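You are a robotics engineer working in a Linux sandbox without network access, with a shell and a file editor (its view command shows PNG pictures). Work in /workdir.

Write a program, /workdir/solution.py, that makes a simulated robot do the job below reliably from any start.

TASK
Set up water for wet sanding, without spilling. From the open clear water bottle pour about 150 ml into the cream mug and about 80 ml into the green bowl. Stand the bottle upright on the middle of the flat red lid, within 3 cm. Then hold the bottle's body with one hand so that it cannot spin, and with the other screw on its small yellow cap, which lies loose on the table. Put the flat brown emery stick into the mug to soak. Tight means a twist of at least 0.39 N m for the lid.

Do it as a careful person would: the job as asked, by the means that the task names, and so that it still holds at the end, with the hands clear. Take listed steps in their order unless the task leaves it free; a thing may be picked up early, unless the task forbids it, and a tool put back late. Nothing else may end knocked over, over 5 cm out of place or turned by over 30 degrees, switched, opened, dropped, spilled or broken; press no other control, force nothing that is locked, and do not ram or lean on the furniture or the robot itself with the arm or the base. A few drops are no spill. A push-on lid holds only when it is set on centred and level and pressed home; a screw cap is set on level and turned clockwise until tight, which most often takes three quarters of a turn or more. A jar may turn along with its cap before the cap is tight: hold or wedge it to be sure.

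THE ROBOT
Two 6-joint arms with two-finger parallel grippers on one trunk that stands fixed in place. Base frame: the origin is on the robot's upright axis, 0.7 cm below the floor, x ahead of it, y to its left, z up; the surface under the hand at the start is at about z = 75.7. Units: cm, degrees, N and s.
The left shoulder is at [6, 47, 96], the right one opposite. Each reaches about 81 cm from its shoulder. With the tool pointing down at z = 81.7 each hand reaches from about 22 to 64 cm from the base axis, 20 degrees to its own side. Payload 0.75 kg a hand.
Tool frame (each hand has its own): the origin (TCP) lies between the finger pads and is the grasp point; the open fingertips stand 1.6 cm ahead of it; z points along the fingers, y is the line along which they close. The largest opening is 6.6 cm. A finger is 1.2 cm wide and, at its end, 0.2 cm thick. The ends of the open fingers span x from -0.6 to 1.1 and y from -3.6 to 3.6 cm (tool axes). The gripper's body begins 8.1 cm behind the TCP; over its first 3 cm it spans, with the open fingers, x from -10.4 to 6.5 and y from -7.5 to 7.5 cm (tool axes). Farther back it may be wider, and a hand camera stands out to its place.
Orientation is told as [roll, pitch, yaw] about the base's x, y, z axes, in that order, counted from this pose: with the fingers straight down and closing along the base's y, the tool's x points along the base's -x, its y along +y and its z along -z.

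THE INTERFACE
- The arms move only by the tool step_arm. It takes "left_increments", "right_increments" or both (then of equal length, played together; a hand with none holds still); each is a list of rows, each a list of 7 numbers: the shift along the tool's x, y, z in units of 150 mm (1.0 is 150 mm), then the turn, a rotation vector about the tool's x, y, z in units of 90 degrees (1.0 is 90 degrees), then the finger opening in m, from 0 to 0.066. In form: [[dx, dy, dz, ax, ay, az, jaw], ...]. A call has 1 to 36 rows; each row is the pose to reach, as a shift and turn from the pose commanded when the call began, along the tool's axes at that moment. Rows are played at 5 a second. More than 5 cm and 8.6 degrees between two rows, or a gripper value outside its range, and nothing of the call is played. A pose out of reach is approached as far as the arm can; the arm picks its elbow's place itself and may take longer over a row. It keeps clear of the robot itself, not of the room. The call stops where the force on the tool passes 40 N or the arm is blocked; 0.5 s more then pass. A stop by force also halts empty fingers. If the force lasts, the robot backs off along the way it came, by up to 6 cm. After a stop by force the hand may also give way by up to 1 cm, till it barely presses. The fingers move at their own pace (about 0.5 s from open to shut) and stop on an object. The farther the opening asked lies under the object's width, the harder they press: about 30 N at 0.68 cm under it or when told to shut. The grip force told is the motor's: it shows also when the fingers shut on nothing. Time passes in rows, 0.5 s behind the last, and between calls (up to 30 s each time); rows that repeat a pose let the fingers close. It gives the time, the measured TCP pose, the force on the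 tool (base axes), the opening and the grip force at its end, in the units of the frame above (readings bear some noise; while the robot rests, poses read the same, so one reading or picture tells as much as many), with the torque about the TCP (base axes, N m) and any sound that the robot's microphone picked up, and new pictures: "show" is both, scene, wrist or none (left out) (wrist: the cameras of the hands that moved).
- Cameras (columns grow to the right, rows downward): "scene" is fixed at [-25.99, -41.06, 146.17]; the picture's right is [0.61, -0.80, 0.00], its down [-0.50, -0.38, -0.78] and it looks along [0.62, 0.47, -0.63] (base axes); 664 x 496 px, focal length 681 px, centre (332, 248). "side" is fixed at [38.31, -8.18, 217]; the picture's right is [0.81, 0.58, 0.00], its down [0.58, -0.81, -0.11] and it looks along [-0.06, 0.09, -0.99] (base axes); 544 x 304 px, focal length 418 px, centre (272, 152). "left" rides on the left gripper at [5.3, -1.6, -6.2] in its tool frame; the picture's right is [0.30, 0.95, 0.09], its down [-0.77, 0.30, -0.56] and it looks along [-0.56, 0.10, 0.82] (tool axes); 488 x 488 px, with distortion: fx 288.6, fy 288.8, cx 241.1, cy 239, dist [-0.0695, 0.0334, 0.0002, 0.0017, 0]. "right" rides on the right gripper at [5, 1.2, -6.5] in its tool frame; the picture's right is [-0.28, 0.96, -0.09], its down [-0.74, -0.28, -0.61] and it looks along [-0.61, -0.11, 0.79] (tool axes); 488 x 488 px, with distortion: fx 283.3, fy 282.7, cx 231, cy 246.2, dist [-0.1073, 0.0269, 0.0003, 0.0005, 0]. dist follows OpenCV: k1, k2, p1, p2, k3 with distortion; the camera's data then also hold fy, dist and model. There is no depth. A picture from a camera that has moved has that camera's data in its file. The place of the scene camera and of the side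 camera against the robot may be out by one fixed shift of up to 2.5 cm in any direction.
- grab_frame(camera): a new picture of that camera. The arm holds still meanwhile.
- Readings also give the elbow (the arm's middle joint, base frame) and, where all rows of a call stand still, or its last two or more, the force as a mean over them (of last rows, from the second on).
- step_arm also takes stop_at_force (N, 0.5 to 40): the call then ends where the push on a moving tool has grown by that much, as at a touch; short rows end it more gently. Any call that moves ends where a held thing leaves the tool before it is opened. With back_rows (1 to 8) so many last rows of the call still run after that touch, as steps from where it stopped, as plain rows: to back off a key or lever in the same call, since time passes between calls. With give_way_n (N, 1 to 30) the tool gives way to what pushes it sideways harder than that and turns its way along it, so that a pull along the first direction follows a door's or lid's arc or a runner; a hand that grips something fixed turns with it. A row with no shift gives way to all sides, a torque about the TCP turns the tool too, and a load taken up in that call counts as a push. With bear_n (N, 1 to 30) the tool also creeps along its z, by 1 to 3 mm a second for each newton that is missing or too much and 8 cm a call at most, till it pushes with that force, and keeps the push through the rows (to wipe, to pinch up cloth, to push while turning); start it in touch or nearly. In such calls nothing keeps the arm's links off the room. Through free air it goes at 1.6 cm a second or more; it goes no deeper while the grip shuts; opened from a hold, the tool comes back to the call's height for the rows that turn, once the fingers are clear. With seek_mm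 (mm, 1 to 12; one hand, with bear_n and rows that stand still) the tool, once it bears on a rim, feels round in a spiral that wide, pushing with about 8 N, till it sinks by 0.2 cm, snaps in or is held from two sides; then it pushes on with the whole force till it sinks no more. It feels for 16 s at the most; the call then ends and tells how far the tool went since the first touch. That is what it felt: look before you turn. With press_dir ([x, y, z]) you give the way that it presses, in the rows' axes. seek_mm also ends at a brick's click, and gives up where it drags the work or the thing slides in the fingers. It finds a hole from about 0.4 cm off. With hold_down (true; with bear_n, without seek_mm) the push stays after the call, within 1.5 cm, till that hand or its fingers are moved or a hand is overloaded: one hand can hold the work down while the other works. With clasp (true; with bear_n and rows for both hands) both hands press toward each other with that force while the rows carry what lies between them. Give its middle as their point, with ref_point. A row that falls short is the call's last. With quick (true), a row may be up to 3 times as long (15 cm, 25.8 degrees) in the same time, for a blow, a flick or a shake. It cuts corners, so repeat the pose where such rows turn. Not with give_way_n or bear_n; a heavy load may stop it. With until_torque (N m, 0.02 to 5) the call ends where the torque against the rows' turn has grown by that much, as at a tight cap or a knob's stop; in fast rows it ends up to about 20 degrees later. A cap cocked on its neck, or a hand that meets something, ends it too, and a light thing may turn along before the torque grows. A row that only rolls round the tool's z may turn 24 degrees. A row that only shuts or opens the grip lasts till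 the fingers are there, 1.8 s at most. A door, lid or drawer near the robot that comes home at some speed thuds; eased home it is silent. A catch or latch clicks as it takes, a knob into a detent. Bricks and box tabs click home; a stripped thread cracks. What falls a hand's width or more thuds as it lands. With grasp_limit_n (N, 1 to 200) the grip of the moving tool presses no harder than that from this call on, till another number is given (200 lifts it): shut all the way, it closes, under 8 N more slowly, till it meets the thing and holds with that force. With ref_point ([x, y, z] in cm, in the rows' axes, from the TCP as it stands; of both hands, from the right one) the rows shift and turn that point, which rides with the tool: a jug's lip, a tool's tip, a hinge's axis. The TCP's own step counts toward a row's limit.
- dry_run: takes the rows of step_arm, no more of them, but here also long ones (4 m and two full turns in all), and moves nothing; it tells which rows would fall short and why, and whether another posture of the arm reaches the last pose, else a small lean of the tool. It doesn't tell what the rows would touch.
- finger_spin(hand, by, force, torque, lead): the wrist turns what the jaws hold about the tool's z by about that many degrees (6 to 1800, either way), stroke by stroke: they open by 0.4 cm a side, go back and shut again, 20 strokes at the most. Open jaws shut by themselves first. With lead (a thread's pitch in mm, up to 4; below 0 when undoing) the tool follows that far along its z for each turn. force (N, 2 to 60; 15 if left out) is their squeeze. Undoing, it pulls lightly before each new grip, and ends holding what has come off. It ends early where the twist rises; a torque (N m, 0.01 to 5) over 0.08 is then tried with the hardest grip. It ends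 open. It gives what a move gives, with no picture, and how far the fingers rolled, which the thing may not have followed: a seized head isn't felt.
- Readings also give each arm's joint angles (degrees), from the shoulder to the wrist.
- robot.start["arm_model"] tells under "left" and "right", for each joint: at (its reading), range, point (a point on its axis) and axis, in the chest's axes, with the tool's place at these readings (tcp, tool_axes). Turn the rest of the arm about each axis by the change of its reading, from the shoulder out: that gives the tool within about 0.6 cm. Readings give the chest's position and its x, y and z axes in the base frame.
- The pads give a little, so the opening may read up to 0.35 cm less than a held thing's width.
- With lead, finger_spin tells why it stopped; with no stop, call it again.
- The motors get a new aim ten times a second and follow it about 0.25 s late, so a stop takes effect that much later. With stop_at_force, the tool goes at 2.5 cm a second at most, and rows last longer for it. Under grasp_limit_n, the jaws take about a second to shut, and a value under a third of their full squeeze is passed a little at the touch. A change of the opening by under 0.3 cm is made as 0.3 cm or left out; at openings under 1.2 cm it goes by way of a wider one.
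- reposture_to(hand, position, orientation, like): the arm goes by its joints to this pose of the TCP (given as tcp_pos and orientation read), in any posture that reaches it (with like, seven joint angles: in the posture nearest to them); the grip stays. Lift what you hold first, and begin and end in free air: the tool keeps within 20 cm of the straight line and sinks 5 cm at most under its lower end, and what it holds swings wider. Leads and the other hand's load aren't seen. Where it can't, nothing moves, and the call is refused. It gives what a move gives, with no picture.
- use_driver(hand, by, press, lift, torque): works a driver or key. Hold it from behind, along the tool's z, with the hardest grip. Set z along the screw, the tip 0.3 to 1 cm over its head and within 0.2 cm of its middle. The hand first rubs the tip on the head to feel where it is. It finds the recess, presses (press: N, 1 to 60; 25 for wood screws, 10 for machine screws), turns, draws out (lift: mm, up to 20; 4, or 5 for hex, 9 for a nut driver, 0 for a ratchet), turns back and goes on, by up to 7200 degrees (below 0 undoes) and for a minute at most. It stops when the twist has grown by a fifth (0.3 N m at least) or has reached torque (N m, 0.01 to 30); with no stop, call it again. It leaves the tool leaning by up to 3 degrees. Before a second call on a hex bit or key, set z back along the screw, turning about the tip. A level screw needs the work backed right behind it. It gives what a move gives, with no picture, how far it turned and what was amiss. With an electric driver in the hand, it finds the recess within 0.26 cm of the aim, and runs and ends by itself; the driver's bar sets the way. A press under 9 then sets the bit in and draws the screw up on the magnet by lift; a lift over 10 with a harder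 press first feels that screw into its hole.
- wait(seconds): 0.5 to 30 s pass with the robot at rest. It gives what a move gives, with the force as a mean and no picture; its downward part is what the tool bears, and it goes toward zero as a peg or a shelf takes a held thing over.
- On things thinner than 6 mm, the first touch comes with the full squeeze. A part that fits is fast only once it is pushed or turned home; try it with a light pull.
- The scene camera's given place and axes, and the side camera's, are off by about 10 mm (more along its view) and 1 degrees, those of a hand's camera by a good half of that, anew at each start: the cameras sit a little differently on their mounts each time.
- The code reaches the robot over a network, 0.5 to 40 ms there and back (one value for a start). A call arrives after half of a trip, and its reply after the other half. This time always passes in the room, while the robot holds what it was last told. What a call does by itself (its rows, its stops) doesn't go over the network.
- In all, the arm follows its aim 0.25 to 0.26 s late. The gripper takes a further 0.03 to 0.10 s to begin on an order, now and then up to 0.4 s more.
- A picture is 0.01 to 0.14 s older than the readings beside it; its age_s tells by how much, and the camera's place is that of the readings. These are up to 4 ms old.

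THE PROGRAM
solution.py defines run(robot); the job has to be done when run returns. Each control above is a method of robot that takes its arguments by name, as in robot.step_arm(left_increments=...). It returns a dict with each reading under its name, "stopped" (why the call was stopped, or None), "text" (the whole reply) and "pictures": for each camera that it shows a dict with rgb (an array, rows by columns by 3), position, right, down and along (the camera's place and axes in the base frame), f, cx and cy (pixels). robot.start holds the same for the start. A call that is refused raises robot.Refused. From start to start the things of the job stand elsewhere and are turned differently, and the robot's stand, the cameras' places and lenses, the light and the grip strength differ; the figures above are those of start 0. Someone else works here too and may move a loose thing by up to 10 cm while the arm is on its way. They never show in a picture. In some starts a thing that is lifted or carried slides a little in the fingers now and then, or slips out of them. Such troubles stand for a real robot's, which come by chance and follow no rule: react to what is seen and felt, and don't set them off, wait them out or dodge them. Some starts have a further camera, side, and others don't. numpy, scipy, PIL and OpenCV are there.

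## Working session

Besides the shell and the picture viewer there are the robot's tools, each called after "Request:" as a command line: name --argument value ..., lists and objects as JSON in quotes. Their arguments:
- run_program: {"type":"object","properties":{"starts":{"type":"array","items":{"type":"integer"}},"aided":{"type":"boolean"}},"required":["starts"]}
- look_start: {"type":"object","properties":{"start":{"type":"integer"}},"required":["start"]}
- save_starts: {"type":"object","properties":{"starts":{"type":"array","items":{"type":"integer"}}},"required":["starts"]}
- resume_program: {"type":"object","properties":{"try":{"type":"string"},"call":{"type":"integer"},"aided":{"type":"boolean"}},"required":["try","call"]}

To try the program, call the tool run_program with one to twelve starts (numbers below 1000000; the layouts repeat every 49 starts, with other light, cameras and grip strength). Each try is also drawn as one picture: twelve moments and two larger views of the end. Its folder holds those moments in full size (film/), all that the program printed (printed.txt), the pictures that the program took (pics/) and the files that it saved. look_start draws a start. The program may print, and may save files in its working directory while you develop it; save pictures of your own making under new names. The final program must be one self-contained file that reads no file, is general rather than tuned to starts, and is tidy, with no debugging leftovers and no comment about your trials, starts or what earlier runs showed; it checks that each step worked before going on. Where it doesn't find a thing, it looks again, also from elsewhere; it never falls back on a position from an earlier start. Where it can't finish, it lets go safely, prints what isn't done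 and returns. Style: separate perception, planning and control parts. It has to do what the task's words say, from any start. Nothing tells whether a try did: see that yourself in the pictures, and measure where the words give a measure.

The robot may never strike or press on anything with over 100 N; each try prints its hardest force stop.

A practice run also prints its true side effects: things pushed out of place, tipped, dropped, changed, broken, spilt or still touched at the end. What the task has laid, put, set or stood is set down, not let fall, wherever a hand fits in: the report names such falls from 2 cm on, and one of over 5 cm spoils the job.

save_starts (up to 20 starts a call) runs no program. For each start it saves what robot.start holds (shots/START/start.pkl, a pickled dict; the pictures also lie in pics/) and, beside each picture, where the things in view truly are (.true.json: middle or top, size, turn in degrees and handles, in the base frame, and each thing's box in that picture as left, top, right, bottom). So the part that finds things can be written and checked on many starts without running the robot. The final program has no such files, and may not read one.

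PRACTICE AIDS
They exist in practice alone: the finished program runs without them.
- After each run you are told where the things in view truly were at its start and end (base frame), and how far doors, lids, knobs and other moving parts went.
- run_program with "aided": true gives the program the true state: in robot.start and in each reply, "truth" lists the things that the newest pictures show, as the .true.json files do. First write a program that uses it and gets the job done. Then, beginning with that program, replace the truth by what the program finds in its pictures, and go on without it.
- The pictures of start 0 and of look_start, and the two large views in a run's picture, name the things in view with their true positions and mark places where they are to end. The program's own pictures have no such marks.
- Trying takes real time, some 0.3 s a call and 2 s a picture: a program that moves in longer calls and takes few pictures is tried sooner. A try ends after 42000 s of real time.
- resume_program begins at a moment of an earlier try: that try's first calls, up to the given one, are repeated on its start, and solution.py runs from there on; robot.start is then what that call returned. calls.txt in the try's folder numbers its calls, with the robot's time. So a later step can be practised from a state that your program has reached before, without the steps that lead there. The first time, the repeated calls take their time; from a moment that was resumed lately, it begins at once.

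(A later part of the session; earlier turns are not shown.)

```bash
cd /workdir; wc -l src/*; cat dev/mk.sh; cat dev/mq.sh; cat dev/ed.py
```

```text
   22 src/00_head.py
   24 src/05_facts.py
  172 src/10_geometry.py
  355 src/20_pictures.py
   59 src/25_water.py
  306 src/30_world.py
  215 src/50_room.py
  234 src/60_moves.py
  145 src/70_arm.py
  232 src/80_job.py
  243 src/90_steps.py
 2007 total
#!/bin/sh
python3 -c "
import glob
P=[open(f).read().strip('\n') for f in sorted(glob.glob('/workdir/src/*.py'))]
open('/workdir/dev/sol.py','w').write(P[0]+'\n\n'+'\n\n\n'.join(P[1:])+'\n')"
[ -n "$1" ] && cat /workdir/dev/sol.py /workdir/dev/harness.py /workdir/dev/$1.py > /workdir/solution.py
exit 0
Q=1 python3 mock.py "$@" 2>&1 | grep -v '^ *$' | sed 's/<run_path>.Failed//; s/ pics [0-9]*//' | cut -c1-700
class F:
    def __init__(s,n):
        import glob; s.p=glob.glob(f'/workdir/src/{n}*')[0]; s.s=open(s.p).read()
    def __enter__(s): return s
    def __exit__(s,t,*a):
        if t is None: open(s.p,'w').write(s.s)
    def __call__(s,a,b,n=1):
        assert s.s.count(a)>=1,('missing',a)
        assert n==0 or s.s.count(a)==n,('count',s.s.count(a),a)
        s.s=s.s.replace(a,b)
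    def span(s,a,z,b):
        i=s.s.index(a); j=s.s.index(z,i+1) if z else len(s.s); s.s=s.s[:i]+b+s.s[j:]
```

```bash
cd /workdir; cat src/00_head.py src/05_facts.py src/10_geometry.py src/25_water.py
```

```text
"""Sets up water for wet sanding with two arms.

Water is poured from the bottle into the mug and the bowl, the bottle is stood on the red lid and capped, and the emery
stick is put into the mug.

Perception fits the things' outlines to pictures, and from these finds their places and the robot's own errors.
Planning chooses grips, views, postures and clear routes. Control plays them and checks each step.
"""

import copy
import itertools
from collections import namedtuple
from contextlib import suppress
from functools import partial

import cv2
import numpy as np
from numpy.linalg import inv, norm
from scipy import ndimage
from scipy.sparse.csgraph import dijkstra
from scipy.spatial.transform import Rotation

# ---------------------------------------------------------------- the job and its things (cm, degrees, ml, N)

PORTIONS = {"mug": 150.0, "bowl": 80.0}
CAP_TORQUE = 0.48

NOMINAL_TABLE = 75.5
BENCH_EDGE, BENCH_TOP = 19.8, 83.6
BOTTLE_HEIGHT, LIP_RADIUS, LID_HEIGHT = 21.3, 1.1, 2.3
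CAP_SEAT = 20.7

# Heights inside a vessel, from its floor to its mouth, and its radius there.
INSIDES = {"mug": np.array([[0.6, 3.2], [1.0, 3.45], [9.4, 3.55]]),
           "bowl": np.array([[0.35, 3.4], [0.5, 3.6], [1.5, 3.9], [2.5, 4.2], [3.9, 5.05]])}
# Weights of red, green and blue that tell a vessel's dry wall from water.
WALL_COLOURS = {"mug": [0.5, 0.5, -1.0], "bowl": [-0.25, 0.5, -0.25]}
# For how many pictures' time the level read goes on rising once the bottle tips back.
AFTERFLOWS = {"mug": 0.3, "bowl": 0.6}

# Half length, half width and corner radius of the room that a thing takes up, and its height.
BLOCKS = {"bottle": (0, 0, 3.3, 14.5), "mug": (0, 0, 4.0, 9.6), "bowl": (0, 0, 6.2, 4.5),
          "lid": (5.6, 1.9, 3.0, 2.6), "cap": (0, 0, 1.5, 1.4), "stick": (7.9, 0.8, 0.1, 1.0)}
# Radius and height of the bottle's shoulder and of its neck.
BOTTLE_TOP = [(2.7, 17.5), (1.9, 22.0)]

# ---------------------------------------------------------------- geometry

EX, EY, EZ = np.eye(3)
TOOL_DOWN = np.diag([-1.0, 1.0, -1.0])
MIRROR = {"left": -1, "right": 1}
OTHER = {"left": "right", "right": "left"}


class Failed(Exception):
    """A step of the job could not be done."""


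MISHAPS = (Failed, ValueError, cv2.error)


def unit(v):
    v = np.asarray(v, float)
    return v / np.maximum(norm(v, axis=-1, keepdims=True), 1e-12)


def turn(axis, degrees):
    """Rotation matrices about one axis, for one angle or an array of them."""
    x, y, z = unit(axis)
    k = np.array([[0, -z, y], [z, 0, -x], [-y, x, 0]])
    a = np.radians(degrees)[..., None, None]
    return np.eye(3) + np.sin(a) * k + (1 - np.cos(a)) * (k @ k)


def turn_by(vector):
    return Rotation.from_rotvec(vector, degrees=True).as_matrix()


def turn_of(matrix):
    return Rotation.from_matrix(matrix).as_rotvec(degrees=True)


def angle_between(a, b):
    return np.degrees(np.arctan2(norm(np.cross(a, b)), np.dot(a, b)))


def turn_onto(a, b):
    """The shortest rotation that takes direction a to direction b."""
    return turn(np.cross(a, b), angle_between(a, b))


def heading(v):
    return np.degrees(np.arctan2(v[1], v[0]))


def pose(position=(0, 0, 0), axes=np.eye(3)):
    position, axes = np.asarray(position, float), np.asarray(axes, float)
    out = np.zeros(np.broadcast_shapes(position.shape[:-1], axes.shape[:-2]) + (4, 4))
    out[..., :3, :3], out[..., :3, 3], out[..., 3, 3] = axes, position, 1
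    return out


def small_pose(x):
    """The pose given by a shift and a rotation vector."""
    return pose(x[..., :3], turn_by(x[..., 3:6]))


def small_vector(frame):
    return np.concatenate([frame[..., :3, 3], turn_of(frame[..., :3, :3])], axis=-1)


def shifted(frame, by):
    return pose(frame[..., :3, 3] + by, frame[..., :3, :3])


def carry(frame, points):
    """Points given in a frame (or in each of many), told in the frame's parent."""
    points = np.asarray(points, float)
    if points.ndim == 1:
        return frame[..., :3, :3] @ points + frame[..., :3, 3]
    return points @ np.swapaxes(frame[..., :3, :3], -1, -2) + frame[..., None, :3, 3]


def tool_axes(azimuth, pitch, roll=0.0):
    """Fingers toward an azimuth, pitched down; with no roll the hand camera is underneath."""
    return turn(EZ, azimuth) @ turn(EY, 90.0 + pitch) @ turn(EZ, roll)


def spun(axis, degrees):
    return pose(axes=turn(axis, degrees))


def combinations(*choices):
    """One flat array for each list of choices, which together run through all their combinations."""
    return [grid.ravel() for grid in np.meshgrid(*choices, indexing="ij")]


def straight(a, b, step=2.0, step_degrees=5.0):
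    """Poses on the straight way from a (left out) to b."""
    shift, spin = b[:3, 3] - a[:3, 3], turn_of(b[:3, :3] @ a[:3, :3].T)
    count = int(max(1, np.ceil(norm(shift) / step), np.ceil(norm(spin) / step_degrees)))
    t = np.arange(1, count + 1) / count
    return pose(a[:3, 3] + t[:, None] * shift, turn(spin, t * norm(spin)) @ a[:3, :3])


def through(frames, step=2.0, step_degrees=5.0):
    return np.concatenate([straight(a, b, step, step_degrees) for a, b in zip(frames, frames[1:])])


def circle(radius, height, count=48):
    a = np.linspace(0, 2 * np.pi, count, endpoint=False)
    return np.c_[radius * np.cos(a), radius * np.sin(a), np.full(count, height)]


def rounded_box(half_length, half_width, radius, height):
    ring = circle(radius, height) @ turn(EZ, 1.0)
    return ring + np.sign(ring) * [half_length - radius, half_width - radius, 0]


def footprint_gap(points, stand, half_length, half_width, radius):
    """Level distance from points to a rounded rectangle."""
    over = np.abs((points[..., :2] - stand[:2, 3]) @ stand[:2, :2]) - [half_length, half_width]
    return np.hypot(np.maximum(over[..., 0], 0), np.maximum(over[..., 1], 0)) - radius


def ramp(value, low, high):
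    return np.clip((value - low) / (high - low), 0, 1)


class Kinematics:
    """One arm: waist, shoulder, elbow and a roll-pitch-roll wrist."""

    def __init__(self, side, start):
        model = start["arm_model"][side]
        points = np.array(model["point"])
        self.mirror = MIRROR[side]
        self.shoulder = points[1] + np.round(start["chest position"], 1)
        upper = points[3] - points[1]
        self.upper, self.fore = norm(upper), norm(points[5] - points[3])
        self.hand = norm(model["tcp"] - points[5])
        outward = turn(EZ, self.mirror * model["at"][0]) @ EX
        self.crook = np.degrees(np.arctan2(upper @ outward, upper[2])) - model["at"][1]
        self.low, self.high = np.delete(model["range"], 2, axis=0).T

    def links(self, q):
        """Elbow, wrist and tool pose for joint angles q."""
        q, m = np.moveaxis(np.asarray(q, float), -1, 0), self.mirror
        waist = turn(EZ, m * q[0])
        elbow = self.shoulder + (waist @ turn(EY, q[1] + self.crook))[..., 2] * self.upper
        forearm = waist @ turn(EY, q[1] + q[2])
        wrist = elbow + forearm[..., 2] * self.fore
        axes = forearm @ turn(EZ, m * q[3]) @ turn(EY, q[4]) @ turn(EZ, m * q[5])
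        return elbow, wrist, pose(wrist + axes[..., 2] * self.hand, axes)

    def forward(self, q):
        return self.links(q)[2]

    def inverse(self, tool, bend):
        """Joint angles with the wrist bent to the side `bend` (+1 or -1); NaN where out of reach."""
        axes = tool[..., :3, :3]
        x, y, z = np.moveaxis(tool[..., :3, 3] - axes[..., 2] * self.hand - self.shoulder, -1, 0)
        far = np.sqrt(x * x + y * y + z * z)
        waist, lean = np.degrees(np.arctan2(y, x)), np.degrees(np.arccos(z / far))
        with np.errstate(invalid="ignore"):
            upper = lean - np.degrees(np.arccos((self.upper**2 + far**2 - self.fore**2) / (2 * self.upper * far)))
            fore = lean + np.degrees(np.arccos((self.fore**2 + far**2 - self.upper**2) / (2 * self.fore * far)))
        w = np.swapaxes(turn(EZ, waist) @ turn(EY, fore), -1, -2) @ axes
        first = np.degrees(np.arctan2(bend * w[..., 1, 2], bend * w[..., 0, 2]))
        pitch = bend * np.degrees(np.arccos(np.clip(w[..., 2, 2], -1, 1)))
        last = np.degrees(np.arctan2(bend * w[..., 2, 1], -bend * w[..., 2, 0]))
        m, shoulder = self.mirror, upper - self.crook
        return np.stack([m * waist, shoulder, fore - shoulder, m * first, pitch, m * last], axis=-1)

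    def margin(self, q):
        """Degrees left to the nearest joint limit; very negative where out of reach."""
        return np.nan_to_num(np.minimum(q - self.low, self.high - q), nan=-99.0).min(axis=-1)




# ---------------------------------------------------------------- perception: water in a vessel

def volume_below(vessel, level):
    heights, radii = INSIDES[vessel].T
    slices = np.linspace(heights[0], max(level, heights[0]), 50)
    return np.pi * np.mean(np.interp(slices, heights, radii) ** 2) * (slices[-1] - slices[0])


class Gauge:
    """Reads a vessel's content from a camera at rest: the water's grey climbs the far wall.

    `earlier` are pictures from when the vessel held `content`; they also tell how grainy the camera is.
    """

    def __init__(self, vessel, foot, earlier, content):
        first = earlier[0]
        self.vessel, self.content, self.cloth = vessel, content, first.cloth
        self.frame = pose(foot + SHAPES[vessel].lift * EZ)
        (floor, _), (top, mouth) = INSIDES[vessel][[0, -1]]
        eye, self.heights = first.frame[:3, 3] - foot, np.arange(floor - 0.4, top - 0.3, 0.03)
        wall = np.array([arc(np.interp(h, *INSIDES[vessel].T), h, 60, 40) for h in self.heights])
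        wall = wall @ turn(EZ, -heading(eye))
        in_mouth = wall + (eye - wall) * (top - wall[..., 2:]) / (eye[2] - wall[..., 2:])
        self.pixels = first.project(foot + wall)
        self.seen = (norm(in_mouth[..., :2], axis=-1) < mouth - 0.2) & first.shows(self.pixels)
        self.before = np.mean([self.colours(picture) for picture in earlier], axis=0)
        grain = np.abs([self.edges(picture) for picture in earlier]).max()
        self.faintest = np.clip(3 * grain, np.interp(first.scale(foot), (4, 6.3), (0.03, 0.055)), 0.055)

    def colours(self, picture):
        smooth = cv2.GaussianBlur(picture.rgb.astype(np.float32), (0, 0), 0.8)
        return np.log(sample(smooth, self.pixels) / self.cloth + 0.04) @ WALL_COLOURS[self.vessel]

    def shows_vessel(self, picture):
        sighting = Sighting(picture, SHAPES[self.vessel], self.frame, picture.pixels_for(1.2, self.frame))
        return sighting.cover > 0.25 and sighting.distance(self.frame[:3, 3]) < 1.0

    def edges(self, picture):
        """How strongly each height of the wall looks like the water's edge."""
        seen = self.seen & picture.shows(self.pixels)
        blur = 1.5 / np.median(norm(np.diff(self.pixels, axis=0), axis=-1))
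        rises = ndimage.gaussian_filter1d(self.colours(picture) - self.before, blur, axis=0, order=1) * 3.5 * blur
        return np.ma.median(np.ma.masked_array(rises, ~seen), axis=1).filled(0) * ramp(seen.sum(axis=1), 6, 14)

    def read(self, picture):
        edges = self.edges(picture)
        level = self.heights[edges.argmax()] if edges.max() > self.faintest else 0
        return max(self.content, volume_below(self.vessel, level))


def trend(readings):
    """The content and its growth from picture to picture, with the waves evened out."""
    recent = [content for content in readings[-5:] if content > 0]
    if len(recent) < 2:
        return readings[-1], 0.0
    flow = np.clip(np.polyfit(range(len(recent)), recent, 1)[0], 0, 12)
    return np.mean(recent) + flow * (len(recent) - 1) / 2, flow
```

```bash
cd /workdir; cat src/50_room.py src/60_moves.py
```

```text
# ---------------------------------------------------------------- planning: postures and routes

OPEN = 6.6
PARKED = np.array([10.0, -35.0, 115.0, 0.0, 70.0, 0.0])

# Balls (x, y, z, radius) that cover the hand, in the tool's frame, and what it carries, in that thing's frame.
FINGER_BALLS = np.array([[0, 0.2, 1.0, 0.55], [0, 0.45, -0.3, 1.0], [0, 0.9, -2.3, 1.7], [0, 1.3, -5.6, 2.8]])
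HAND_BALLS = np.array([[0, 5.6, -9.3, 2.6], [0, -5.6, -9.3, 2.6], [0, 0, -11.6, 3.6], [0, 0, -15.5, 3.4],
                       [0, 0, -20, 3.6], [-4.5, 0, -12.5, 2.6], [-8, 0, -11, 3.2], [5.2, 0, -7.3, 2.6]])
NO_BALLS = np.zeros((0, 4))
LOAD_BALLS = {"bottle": np.array([[0, 0, 2.5, 3.7], [0, 0, 8, 3.3], [0, 0, 13, 3.3], [0, 0, 17, 2.0]]),
              "stick": np.array([[x, 0, 0.5, 0.9] for x in np.linspace(-7.2, 7.2, 7)])}

Plan = namedtuple("Plan", "cost side index tools joints", defaults=(np.inf, None, None, None, None))


def cheapest(plans):
    return min([Plan(), *plans], key=lambda plan: plan.cost)


class Limb:
    """An arm's shape and state. `grip` is the tool's pose in the frame of the thing held, which is `load`."""

    def __init__(self, side, world):
        self.side, self.world, self.kinematics = side, world, world.kinematics[side]
        self.joints, self.opening = PARKED, OPEN
        self.hold(None, None)

    def hold(self, name, grip):
        self.load, self.grip, self.cargo = name, grip, NO_BALLS
        if name in LOAD_BALLS:
            self.cargo = np.c_[carry(inv(grip), LOAD_BALLS[name][:, :3]), LOAD_BALLS[name][:, 3]]
        return self

    def supposing(self, **state):
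        limb = copy.copy(self)
        vars(limb).update(state)
        return limb

    @property
    def tool(self):
        return self.world.tool(self.side, self.joints)

    @property
    def held(self):
        """The frame at the foot of the thing held."""
        return self.tool @ inv(self.grip)

    @property
    def bend(self):
        return 1 if self.joints[4] > 0 else -1

    def solve(self, tools, bend):
        offsets, base, slack = self.world.arm_errors(self.side)
        return self.kinematics.inverse(inv(base) @ tools @ inv(slack), bend) - offsets

    def balls(self, joints):
        """Centres and radii of the balls that cover the arm, and the tool's pose."""
        offsets, base, slack = self.world.arm_errors(self.side)
        elbow, wrist, tool = self.kinematics.links(joints + offsets)
        tool = base @ tool @ slack
        finger = FINGER_BALLS + [0, self.opening / 2, 0, 0]
        hand = np.vstack([finger, finger * [1, -1, 1, 1], HAND_BALLS, self.cargo])
        links = [elbow + (end - elbow) * part for end, parts in
                 ((wrist, (0.2, 0.4, 0.6, 0.8)), (self.kinematics.shoulder, (0, 0.22, 0.44))) for part in parts]
        centres = np.concatenate([carry(tool, hand[:, :3]), np.stack(links, axis=-2)], axis=-2)
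        return centres, np.r_[hand[:, 3], [3.8] * 4, [4.5] * 3], tool

    def droop(self, joints):
        """Degrees by which the shoulder sags under the arm and its load."""
        _, wrist, tool = self.kinematics.links(joints)
        levers = [norm((point - self.kinematics.shoulder)[..., :2], axis=-1) for point in (wrist, tool[..., :3, 3])]
        return 0.036 * levers[0] + 0.014 * levers[1] * (self.load == "bottle") - 0.3

    def strain(self, joints):
        """How awkward postures are: near a joint's limit, stretched out, folded up or heavy on the shoulder."""
        margin, elbow = self.kinematics.margin(joints), joints[..., 2]
        cost = 2 * ramp(margin, 15, 3) + 9 * ramp(elbow, 75, 25) ** 2 + 2 * ramp(elbow, 145, 165)
        if self.load == "bottle":
            cost = cost + 15 * ramp(self.droop(joints), 2.1, 2.7) ** 2
        return np.where((margin > 3) & (elbow > 25), cost, np.inf)


class Room:
    """What an arm has to keep clear of: table, bench, things, clutter and, if given, the other arm."""

    def __init__(self, world, ignore=(), other=None):
        self.world = world
        self.blocks = [(world.stand(name), *BLOCKS[name]) for name in world.places if name not in ignore]
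        if "bottle" in set(world.places) - set(ignore):
            self.blocks += [(world.stand("bottle"), 0, 0, radius, height) for radius, height in BOTTLE_TOP]
        if "mug" in world.handles:
            self.blocks.append((world.stand("mug") @ pose(EX * 5.8), 1.2, 0, 0.9, 8.6))
        self.blocks += [(pose(), BENCH_EDGE, 61, 0, BENCH_TOP), (pose(EX * -20), 0, 0, 8, 200)]
        self.blocks += [(pose(arm.shoulder), 0, 0, 7, 3) for arm in world.kinematics.values()]
        for sign in (1, -1):
            unseen = max([64] + [sign * world.foot(name)[1] + 28 for name in world.places])
            self.blocks.append((pose(sign * (unseen + 50) * EY), 200, 50, 0, 200))
        centres, radii, _ = other.balls(other.joints) if other else np.zeros((3, 0))
        self.other = list(zip(centres.reshape(-1, 3), itertools.cycle(radii)))

    def gaps(self, points):
        """Distance from points to what stands on the table or beside it."""
        gaps = np.full(points.shape[:-1], np.inf)
        for stand, *footprint, height in self.blocks:
            level, over = footprint_gap(points, stand, *footprint), points[..., 2] - stand[2, 3] - height
            gaps = np.minimum(gaps, np.hypot(np.maximum(level, 0), np.maximum(over, 0)))
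        for centre, radius in self.other:
            gaps = np.minimum(gaps, norm(points - centre, axis=-1) - radius - 1.5)
        return gaps - self.world.margin

    def clutter_gaps(self, points):
        gaps, cells = np.full(points.shape[:-1], np.inf), np.moveaxis(points[..., :2] - GRID[0, 0], -1, 0)
        for distances, height in self.world.clutter or ():
            level = ndimage.map_coordinates(distances, cells, order=1, cval=99.0)
            gaps = np.minimum(gaps, np.hypot(level, np.maximum(points[..., 2] - self.world.table_height - height, 0)))
        return gaps

    def rate(self, limb, joints):
        """For each posture: the least clearance, a cost for being close to things, and the tool's pose."""
        centres, radii, tool = limb.balls(joints)
        floor = self.world.table_height + (0 if self.world.clutter else BOTTLE_HEIGHT + 3)
        gaps = np.minimum(self.gaps(centres), centres[..., 2] - floor) - radii
        crowding = np.exp(-np.maximum(np.minimum(gaps, self.clutter_gaps(centres) - radii + 0.5), 0)).sum(axis=-1)
        return gaps.min(axis=-1), crowding, tool


def choose(limb, room, tools, costs=0.0):
    """The best of many short paths of the tool (paths by poses), which have costs of their own.

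    With the open bottle the wrist can neither flip nor unwind, so it keeps to one range of postures.
    """
    bends = [-1] if limb.load == "bottle" else [-1, 1]
    joints = np.concatenate([limb.solve(tools, bend) for bend in bends])
    costs = np.tile(np.broadcast_to(costs, len(tools)), len(bends))
    if limb.load == "bottle":
        costs = np.where(np.abs(joints[:, 0, 3] + joints[:, 0, 5]) < 150, costs, np.inf)
    swing = np.abs(np.diff(joints, axis=1)).max(axis=(1, 2), initial=0)
    awkward = limb.strain(joints) + 3 * ramp(np.abs(joints[..., 4]), 28, 5) ** 2
    costs = costs + awkward.max(axis=1) + (swing / 60) ** 4 + np.abs(joints[:, 0] - limb.joints).max(axis=1) / 300
    order = [i for i in np.argsort(costs) if costs[i] < 40]
    best = Plan()
    for first in range(0, len(order), 100):
        some = order[first:first + 100]
        if costs[some[0]] > best.cost:
            break
        clearance, crowding, _ = room.rate(limb, joints[some])
        totals = np.where(clearance.min(axis=1) > 0, costs[some] + 2 * crowding.max(axis=1), np.inf)
        i = some[totals.argmin()]
        best = cheapest([best, Plan(totals.min(), limb.side, i % len(tools), tools[i % len(tools)], joints[i])])
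    return best


def waypoints(limb, goal, scattered):
    """Postures that a route may pass: above its ends, drawn back from them, and some scattered around those."""
    ends, nodes = np.array([limb.joints, goal]), []
    tools = limb.world.tool(limb.side, ends)
    if limb.load == "bottle":
        tools = [pose(tool[:3, 3], turn_onto((tool @ inv(limb.grip))[:3, 2], EZ) @ tool[:3, :3]) for tool in tools]
    between = np.concatenate([tools[:1], straight(*tools, 15, 50)])
    for bend in set(np.sign(ends[:, 4])):
        nodes += list(limb.solve(shifted(between[:, None], np.outer([4, 10, 18], EZ)), bend).reshape(-1, 6))
    for end, wrist in itertools.product(ends, ends[:, 3:]):
        nodes += [np.r_[end[0], drawn, wrist] for drawn in (end[1:3] + [-25, 15], (-35, 115), (-15, 140))]
    nodes = np.array(nodes)[limb.kinematics.margin(np.array(nodes)) > 2]
    dice = np.random.default_rng(scattered)
    around = np.vstack([dice.choice(ends, scattered), dice.choice(nodes, scattered)])
    around = around + dice.normal(size=around.shape) * [8, 10, 14, 25, 20, 25]
    return np.vstack([ends, nodes, around[limb.kinematics.margin(around) > 2]])


def route(limb, room, goal):
    """Corners of a clear way through joint space, on which the bottle tips no further than at its ends."""
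    ends = np.array([limb.joints, goal])

    def rate(joints):
        clearance, crowding, tool = room.rate(limb, joints)
        lean = 1 - (tool @ inv(limb.grip))[:, 2, 2] if limb.load == "bottle" else 0 * crowding
        return clearance, crowding, lean

    def tolls(joints, margin):
        clearance, crowding, lean = rate(joints)
        from_ends = np.abs(joints[:, None] - ends)[..., :3].max(axis=2)
        needed = np.minimum((end_clearance - 0.3 + 0.05 * margin * from_ends).min(axis=1), margin)
        return np.where((clearance < needed) | (lean > max(0.2, *end_lean + 0.02)), np.inf, 15 * crowding + 8 * lean)

    end_clearance, _, end_lean = rate(ends)
    for scattered, margin in ((0, 4.0), (20, 3.0), (30, 1.8), (60, 0.7)):
        nodes = waypoints(limb, goal, scattered)
        corners = shortest_way(nodes[tolls(nodes, margin) < np.inf], partial(tolls, margin=margin))
        if corners is not None:
            return corners
    raise Failed(f"no clear way for the {limb.side} arm")


def shortest_way(nodes, tolls):
    """The cheapest way from the first posture to the second; a piece's tolls are reckoned once it looks good."""
    lengths = np.abs((nodes[:, None] - nodes) * [1, 1, 1, 0.5, 0.5, 0.4]).max(axis=2)
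    costs, checked = lengths + 8.0, set()
    while len(checked) < 1500:
        total, after = dijkstra(costs, indices=1, return_predecessors=True)
        if np.isinf(total[0]):
            break
        way = [0]
        while way[-1] != 1:
            way.append(after[way[-1]])
        edges = {tuple(sorted(edge)) for edge in zip(way, way[1:])} - checked
        if not edges:
            return nodes[way]
        checked |= edges
        for a, b in edges:
            joints = np.linspace(nodes[a], nodes[b], int(lengths[a, b] / 1.5) + 2)
            costs[a, b] = costs[b, a] = costs[a, b] + tolls(joints).sum()
    return None

# ---------------------------------------------------------------- planning: grasps, views and the moves of each step

def pinch(along, pitch, roll):
    """A grip by the fingertips, whose lowest corner stays just over the table."""
    axes = tool_axes(180, pitch, roll)
    height = 0.05 + 0.55 * np.sin(np.radians(pitch)) + 0.7 * abs(np.cos(np.radians(pitch)))
    return pose([along, 0, height] - 1.1 * axes[:, 2], axes)


GRIPS = {"bottle": [pose(10 * EZ, tool_axes(0, pitch)) for pitch in (15, 24)],
         "cap": [pinch(0, pitch, 180) for pitch in (45, 56, 70, 90, 110, 128)],
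         "stick": [pinch(*choice) for choice in itertools.product((5.5, 3), (42, 55, 72, 90, 108, 128), (0, 180))]}
STEADYING_GRIPS = [pose(10.6 * EZ, tool_axes(0, pitch)) for pitch in (0, 7, 14, 20)]
SCREWING_GRIP = shifted(pinch(0, 90, 180), 0.1 * EZ)
STROKE = 60
WIDTHS = {"bottle": 5.8, "cap": 2.9, "stick": 1.7}
OPENINGS = {"bottle": OPEN, "cap": 4.6, "stick": 3.6}
YAWS = np.arange(0, 360, 10)

# The lip's way as the bottle tips: tilt, distance short of the vessel's middle, height over the table.
LIP_WAYS = {"mug": np.array([[52, 3.5, 18.4], [64, 1.2, 14.2], [72, 0.5, 12.0], [82, 0.5, 11.4], [95, 0.5, 11.5]]),
            "bowl": np.array([[58, 4.0, 16.6], [70, 2.5, 12.2], [80, 1.0, 8.2], [88, 1.0, 7.6], [101, 1.0, 7.4]])}


def way_to_grip(name, grip):
    """Three poses of the tool in the thing's frame: to look from, to go in from, and the grip itself.

    The open fingers barely span the bottle, so they come down over its shoulder, which centres it.
    """
    if name == "bottle":
        return shifted(grip, [[-6, 0, 17 - grip[2, 3]], [0, 0, 17 - grip[2, 3]], [0, 0, 0]])
    return grip @ pose(np.outer([-9, -3, 0], EZ))


def plan_approach(limb, name, grips, stands, costs=0.0):
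    """The hand's way to a thing, or away from it, for the best of some stands and grips (costs: stands by grips)."""
    yaws = np.zeros(1) if SHAPES[name].long else YAWS
    ways = spun(EZ, yaws)[:, None] @ np.array([way_to_grip(name, grip) for grip in grips])[:, None]
    tools = np.array(stands)[:, None, None, None] @ ways
    costs = np.broadcast_to(np.asarray(costs)[..., None], tools.shape[:3]).ravel()
    bare = limb.supposing(opening=OPENINGS[name], cargo=NO_BALLS)
    return choose(bare, Room(limb.world, [name]), tools.reshape(-1, 3, 4, 4), costs)


def after_grasp(limb, name, grip, joints):
    return limb.supposing(joints=joints, opening=WIDTHS[name]).hold(name, grip)


def plan_grasp(limb, name, use):
    """The approach that best serves a use of the thing; the plan's index tells its grip."""
    plans = []
    for index, grip in enumerate(GRIPS[name]):
        plan = plan_approach(limb.supposing(load=name), name, [grip], [limb.world.stand(name)])
        if plan.side:
            cost = plan.cost + use(after_grasp(limb, name, grip, plan.joints[0])).cost
            plans.append(plan._replace(cost=cost, index=index))
    return cheapest(plans)


def use_costs(limb, name, use):
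    """What a use of a thing would cost this arm in each of the grips."""
    return np.array([use(after_grasp(limb, name, grip, PARKED * [1, 1, 1, 1, -1, 1])).cost for grip in GRIPS[name]])


def free_stands(world, name):
    """Stands on bare cloth for a thing, as near to both shoulders as can be."""
    room = Room(world, [name])
    yaws = np.arange(0, 360, 30) if SHAPES[name].long else np.zeros(1)
    stands = pose(world.free_spots[:, None], turn(EZ, yaws))
    length = BLOCKS[name][0] * np.outer(np.linspace(-1, 1, 9), EX)
    points = carry(stands, length)
    gaps = np.minimum(room.gaps(points), room.clutter_gaps(points)).min(axis=2) - sum(BLOCKS[name][1:3])
    reach = np.max([norm(world.free_spots - arm.shoulder, axis=1) for arm in world.kinematics.values()], axis=0)
    chosen = []
    for i in np.argsort(reach - 2 * np.minimum(gaps.max(axis=1), 4)):
        if gaps[i].max() > 2 and all(norm(world.free_spots[i] - world.free_spots[k]) > 3.5 for k in chosen):
            chosen.append(i)
    return stands[chosen[:24]][gaps[chosen[:24]] > 2]


def relay(takers, name, use, stands):
    """A use for whoever has the thing: to set it on a stand from which a taker can pick it up for the real use."""
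    later = [use_costs(taker, name, use) for taker in takers]
    costs = [[min(plan_approach(taker.supposing(load=name), name, GRIPS[name], [stand], cost).cost
                  for taker, cost in zip(takers, later))] for stand in stands]
    return lambda limb: plan_approach(limb, name, [limb.grip], stands, costs) if costs else Plan()


def plan_taking(limbs, name, use):
    """The grasp that serves a use, or else one from which the thing can be set down and gripped anew."""
    plan = cheapest(plan_grasp(limb, name, use) for limb in limbs)
    if plan.side:
        return plan
    passing = relay(limbs, name, use, free_stands(limbs[0].world, name))
    return cheapest(plan_grasp(limb, name, passing) for limb in limbs)


def plan_view(limb, target, distances, elevations, other=None, subject=None, unlike=(), taste=None, aim=None):
    """A posture, unlike some earlier ones, in which the hand camera sees a point.

    `taste` prices the view's angles, and `aim` is the point's direction in the camera's frame.
    """
    world, outward = limb.world, heading(target - limb.kinematics.shoulder)
    distance, azimuth, elevation, roll = combinations(distances, outward + YAWS[::2], elevations, YAWS[3::4])
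    axes = tool_axes(azimuth, elevation, roll)
    if aim is None:
        aim = [0.55 * MIRROR[limb.side], -0.55, 1] if limb.load == "bottle" else [0, -0.3, 1]
    eyes = pose(target - axes[..., 2] * distance[:, None], axes)
    tools = eyes @ inv(world.mount(limb.side) @ pose(axes=turn_onto(EZ, aim)))
    sight = np.linspace(eyes[:, :3, 3], target + EZ, 14, axis=1)[:, 1:]
    carried = [arm.load for arm in (limb, other) if arm]
    costs = 15 * ramp(Room(world, carried + [subject], other).gaps(sight).min(axis=1), 2.5, 0) * bool(subject)
    costs = costs + 0.15 * (distance - distances[0]) + 0.1 * np.abs(elevation - elevations[0])
    if taste:
        costs = costs + taste(azimuth, elevation)
    for joints in unlike:
        apart = small_vector(inv(world.tool(limb.side, joints)) @ tools)
        costs = costs + 6 * np.exp(-norm(apart[:, :3], axis=1) / 15) + 6 * np.exp(-norm(apart[:, 3:], axis=1) / 50)
    if limb.load == "bottle":
        costs = np.where((tools @ inv(limb.grip))[:, 2, 2] > 0.55, costs, np.inf)
    return choose(limb, Room(world, carried, other), tools[:, None], costs)


def tipped_bottle(world, vessel, toward, spin, tilts):
    """Frames of the bottle as it tips toward an azimuth over a vessel; `spin` turns it about its own axis."""
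    way = LIP_WAYS[vessel]
    short, height = (np.interp(tilts, way[:, 0], way[:, k]) for k in (1, 2))
    lips = pose(np.stack([-short, 0 * short, height], axis=-1), turn(EY, tilts))
    return (pose(world.foot(vessel), turn(EZ, toward)) @ lips
            @ pose([-LIP_RADIUS, 0, -BOTTLE_HEIGHT], turn(EZ, spin)))


POUR_CHOICES = combinations(YAWS, [spin for spin in range(-110, 111, 10) if abs(spin) > 20])


def plan_watching(limb, vessel, toward, pourer=None):
    """A view into a vessel from before or beside the bottle, past the other arm in all its pouring postures.

    From far off the camera gets higher by looking between its fingers.
    """
    def taste(azimuth, elevation):
        aside = np.abs((azimuth - toward) % 360 - 180)
        shallow = 6 * ramp(elevation, 52, 39) + 8 * ramp(elevation, 44, 39) * (vessel == "mug")
        return np.interp(aside, (40, 90, 120), (0, 4, 40)) + shallow

    mouth = limb.world.foot(vessel) + BLOCKS[vessel][3] * EZ
    view = partial(plan_view, limb, mouth, other=pourer, subject=vessel, taste=taste)
    near = view((22, 26, 31, 37, 44), (56, 62, 50, 44))
    far = view((50, 57, 64, 71, 78, 85), (50, 46, 44, 42, 39) if vessel == "mug" else (50, 44, 37, 30),
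               aim=carry(inv(limb.world.mount(limb.side)), -1.5 * EZ))
    return cheapest([near, far._replace(cost=far.cost + 5)])


def pouring(limbs, vessel):
    """The use of the bottle for pouring, in a direction that lets the other hand watch."""
    toward, spin = POUR_CHOICES
    costs = {}
    for watcher in limbs:
        watcher = watcher.supposing(world=watcher.world.supposing("bottle", 0, 0)).hold(None, None)
        views = [min(plan_watching(watcher, vessel, azimuth).cost, 80) for azimuth in YAWS[::2]]
        costs[OTHER[watcher.side]] = np.interp(toward, YAWS[::2], views, period=360) / 2 + 2 * ramp(abs(spin), 80, 30)

    def plan_pour(limb):
        bottles = tipped_bottle(limb.world, vessel, toward[:, None], spin[:, None], LIP_WAYS[vessel][:, 0])
        return choose(limb, Room(limb.world, ["bottle"]), bottles @ limb.grip, costs[limb.side])

    return plan_pour


def bottle_stand(world):
    """The bottle goes on the lid's middle, a little toward an arm that would barely reach its cap or its body."""
    lid = world.stand("lid")
    near, far = sorted((carry(inv(lid), arm.shoulder) * [1, 1, 0] for arm in world.kinematics.values()), key=norm)
    toward = unit(near) * ramp(norm(near), 49, 54) + unit(far) * np.interp(norm(far), (73, 78, 88, 98), (0, 1, 1, 0))
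    return lid @ pose(toward * [2.1, 0.5, 0] + LID_HEIGHT * EZ)


def plan_standing(limb):
    return plan_approach(limb, "bottle", [limb.grip], [bottle_stand(limb.world)])


def plan_capping(limb, other=None):
    """The hand comes down on the neck, at first leaning back to spare its reach, with its camera looking under the cap.

    If the other hand holds the bottle, a stroke of screwing follows.
    """
    neck = limb.world.foot("bottle") + CAP_SEAT * EZ
    back = unit((limb.kinematics.shoulder - neck) * [1, 1, 0])
    way = pose(neck + np.outer([3.4, 2, 0], EZ), turn(np.cross(EZ, back), np.array([9, 2, 0])))
    tools = way @ spun(EZ, YAWS)[:, None] @ limb.grip
    if other:
        tools = np.concatenate([tools, tools[:, 2:] @ spun(EZ, np.array([0.5, 1.1]) * STROKE)], axis=1)
    slant = angle_between((limb.grip @ limb.world.mount(limb.side))[:3, 3], EZ)
    room = Room(limb.world, ["cap", "bottle"], other)
    return choose(limb.supposing(opening=OPENINGS["cap"]), room, tools, np.interp(slant, (20, 27, 50), (40, 4, 0)))


def plan_side_view(limb, capper):
    """A level view of the neck, across that of the hand which holds the cap."""
    neck = limb.world.foot("bottle") + CAP_SEAT * EZ
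    closing = heading(capper.tool[-1, :3, 1])
    return plan_view(limb, neck, (17, 21, 26, 34, 45, 58, 72), (2, 8, 15), capper,
                     taste=lambda azimuth, _: 6 * np.abs(np.sin(np.radians(azimuth - closing))))


def plan_screwing(limb, holder):
    return plan_capping(limb.supposing(grip=SCREWING_GRIP), holder)


def plan_steadying(limb, other):
    """How one hand holds the standing bottle, counting what it costs the other to turn the cap."""
    plans = [plan_approach(limb, "bottle", [grip], [limb.world.stand("bottle")]) for grip in STEADYING_GRIPS]
    return cheapest(plan._replace(cost=plan.cost + plan_screwing(other, limb.supposing(joints=plan.joints[2])).cost)
                    for plan in plans if plan.side)


def plan_offering(limb):
    """The bottle is held out toward the other arm."""
    shoulder = limb.world.kinematics[OTHER[limb.side]].shoulder
    stands = [pose(shoulder + [ahead, -34 * MIRROR[limb.side], up]) for ahead in (24, 29) for up in (-15, -11)]
    return plan_approach(limb, "bottle", [limb.grip], stands)


def plan_soaking(limb):
    """The stick goes into the mug with its abrasive end first, leaning nearly as it will rest; the hand draws back."""
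    yaw, lean = combinations(YAWS, [-26, -20, -14, 14, 20, 26])
    ends = np.array([[0.3, 0, 13.0], [0.6, 0, 7.0], [1.8, 0, 1.5]]) * np.c_[np.sign(lean), lean * 0, lean**0][:, None]
    sticks = pose(ends, turn(EY, -90 - lean)[:, None]) @ pose([8, 0, -0.5])
    tools = pose(limb.world.foot("mug"), turn(EZ, yaw))[:, None] @ sticks @ limb.grip
    tools = np.concatenate([tools, tools[:, 2:] @ pose(-4 * EZ)], axis=1)
    bare = limb.supposing(opening=OPENINGS["stick"], cargo=NO_BALLS)
    return choose(bare, Room(limb.world, ["stick"]), tools, 0.15 * abs(abs(lean) - 23))
```

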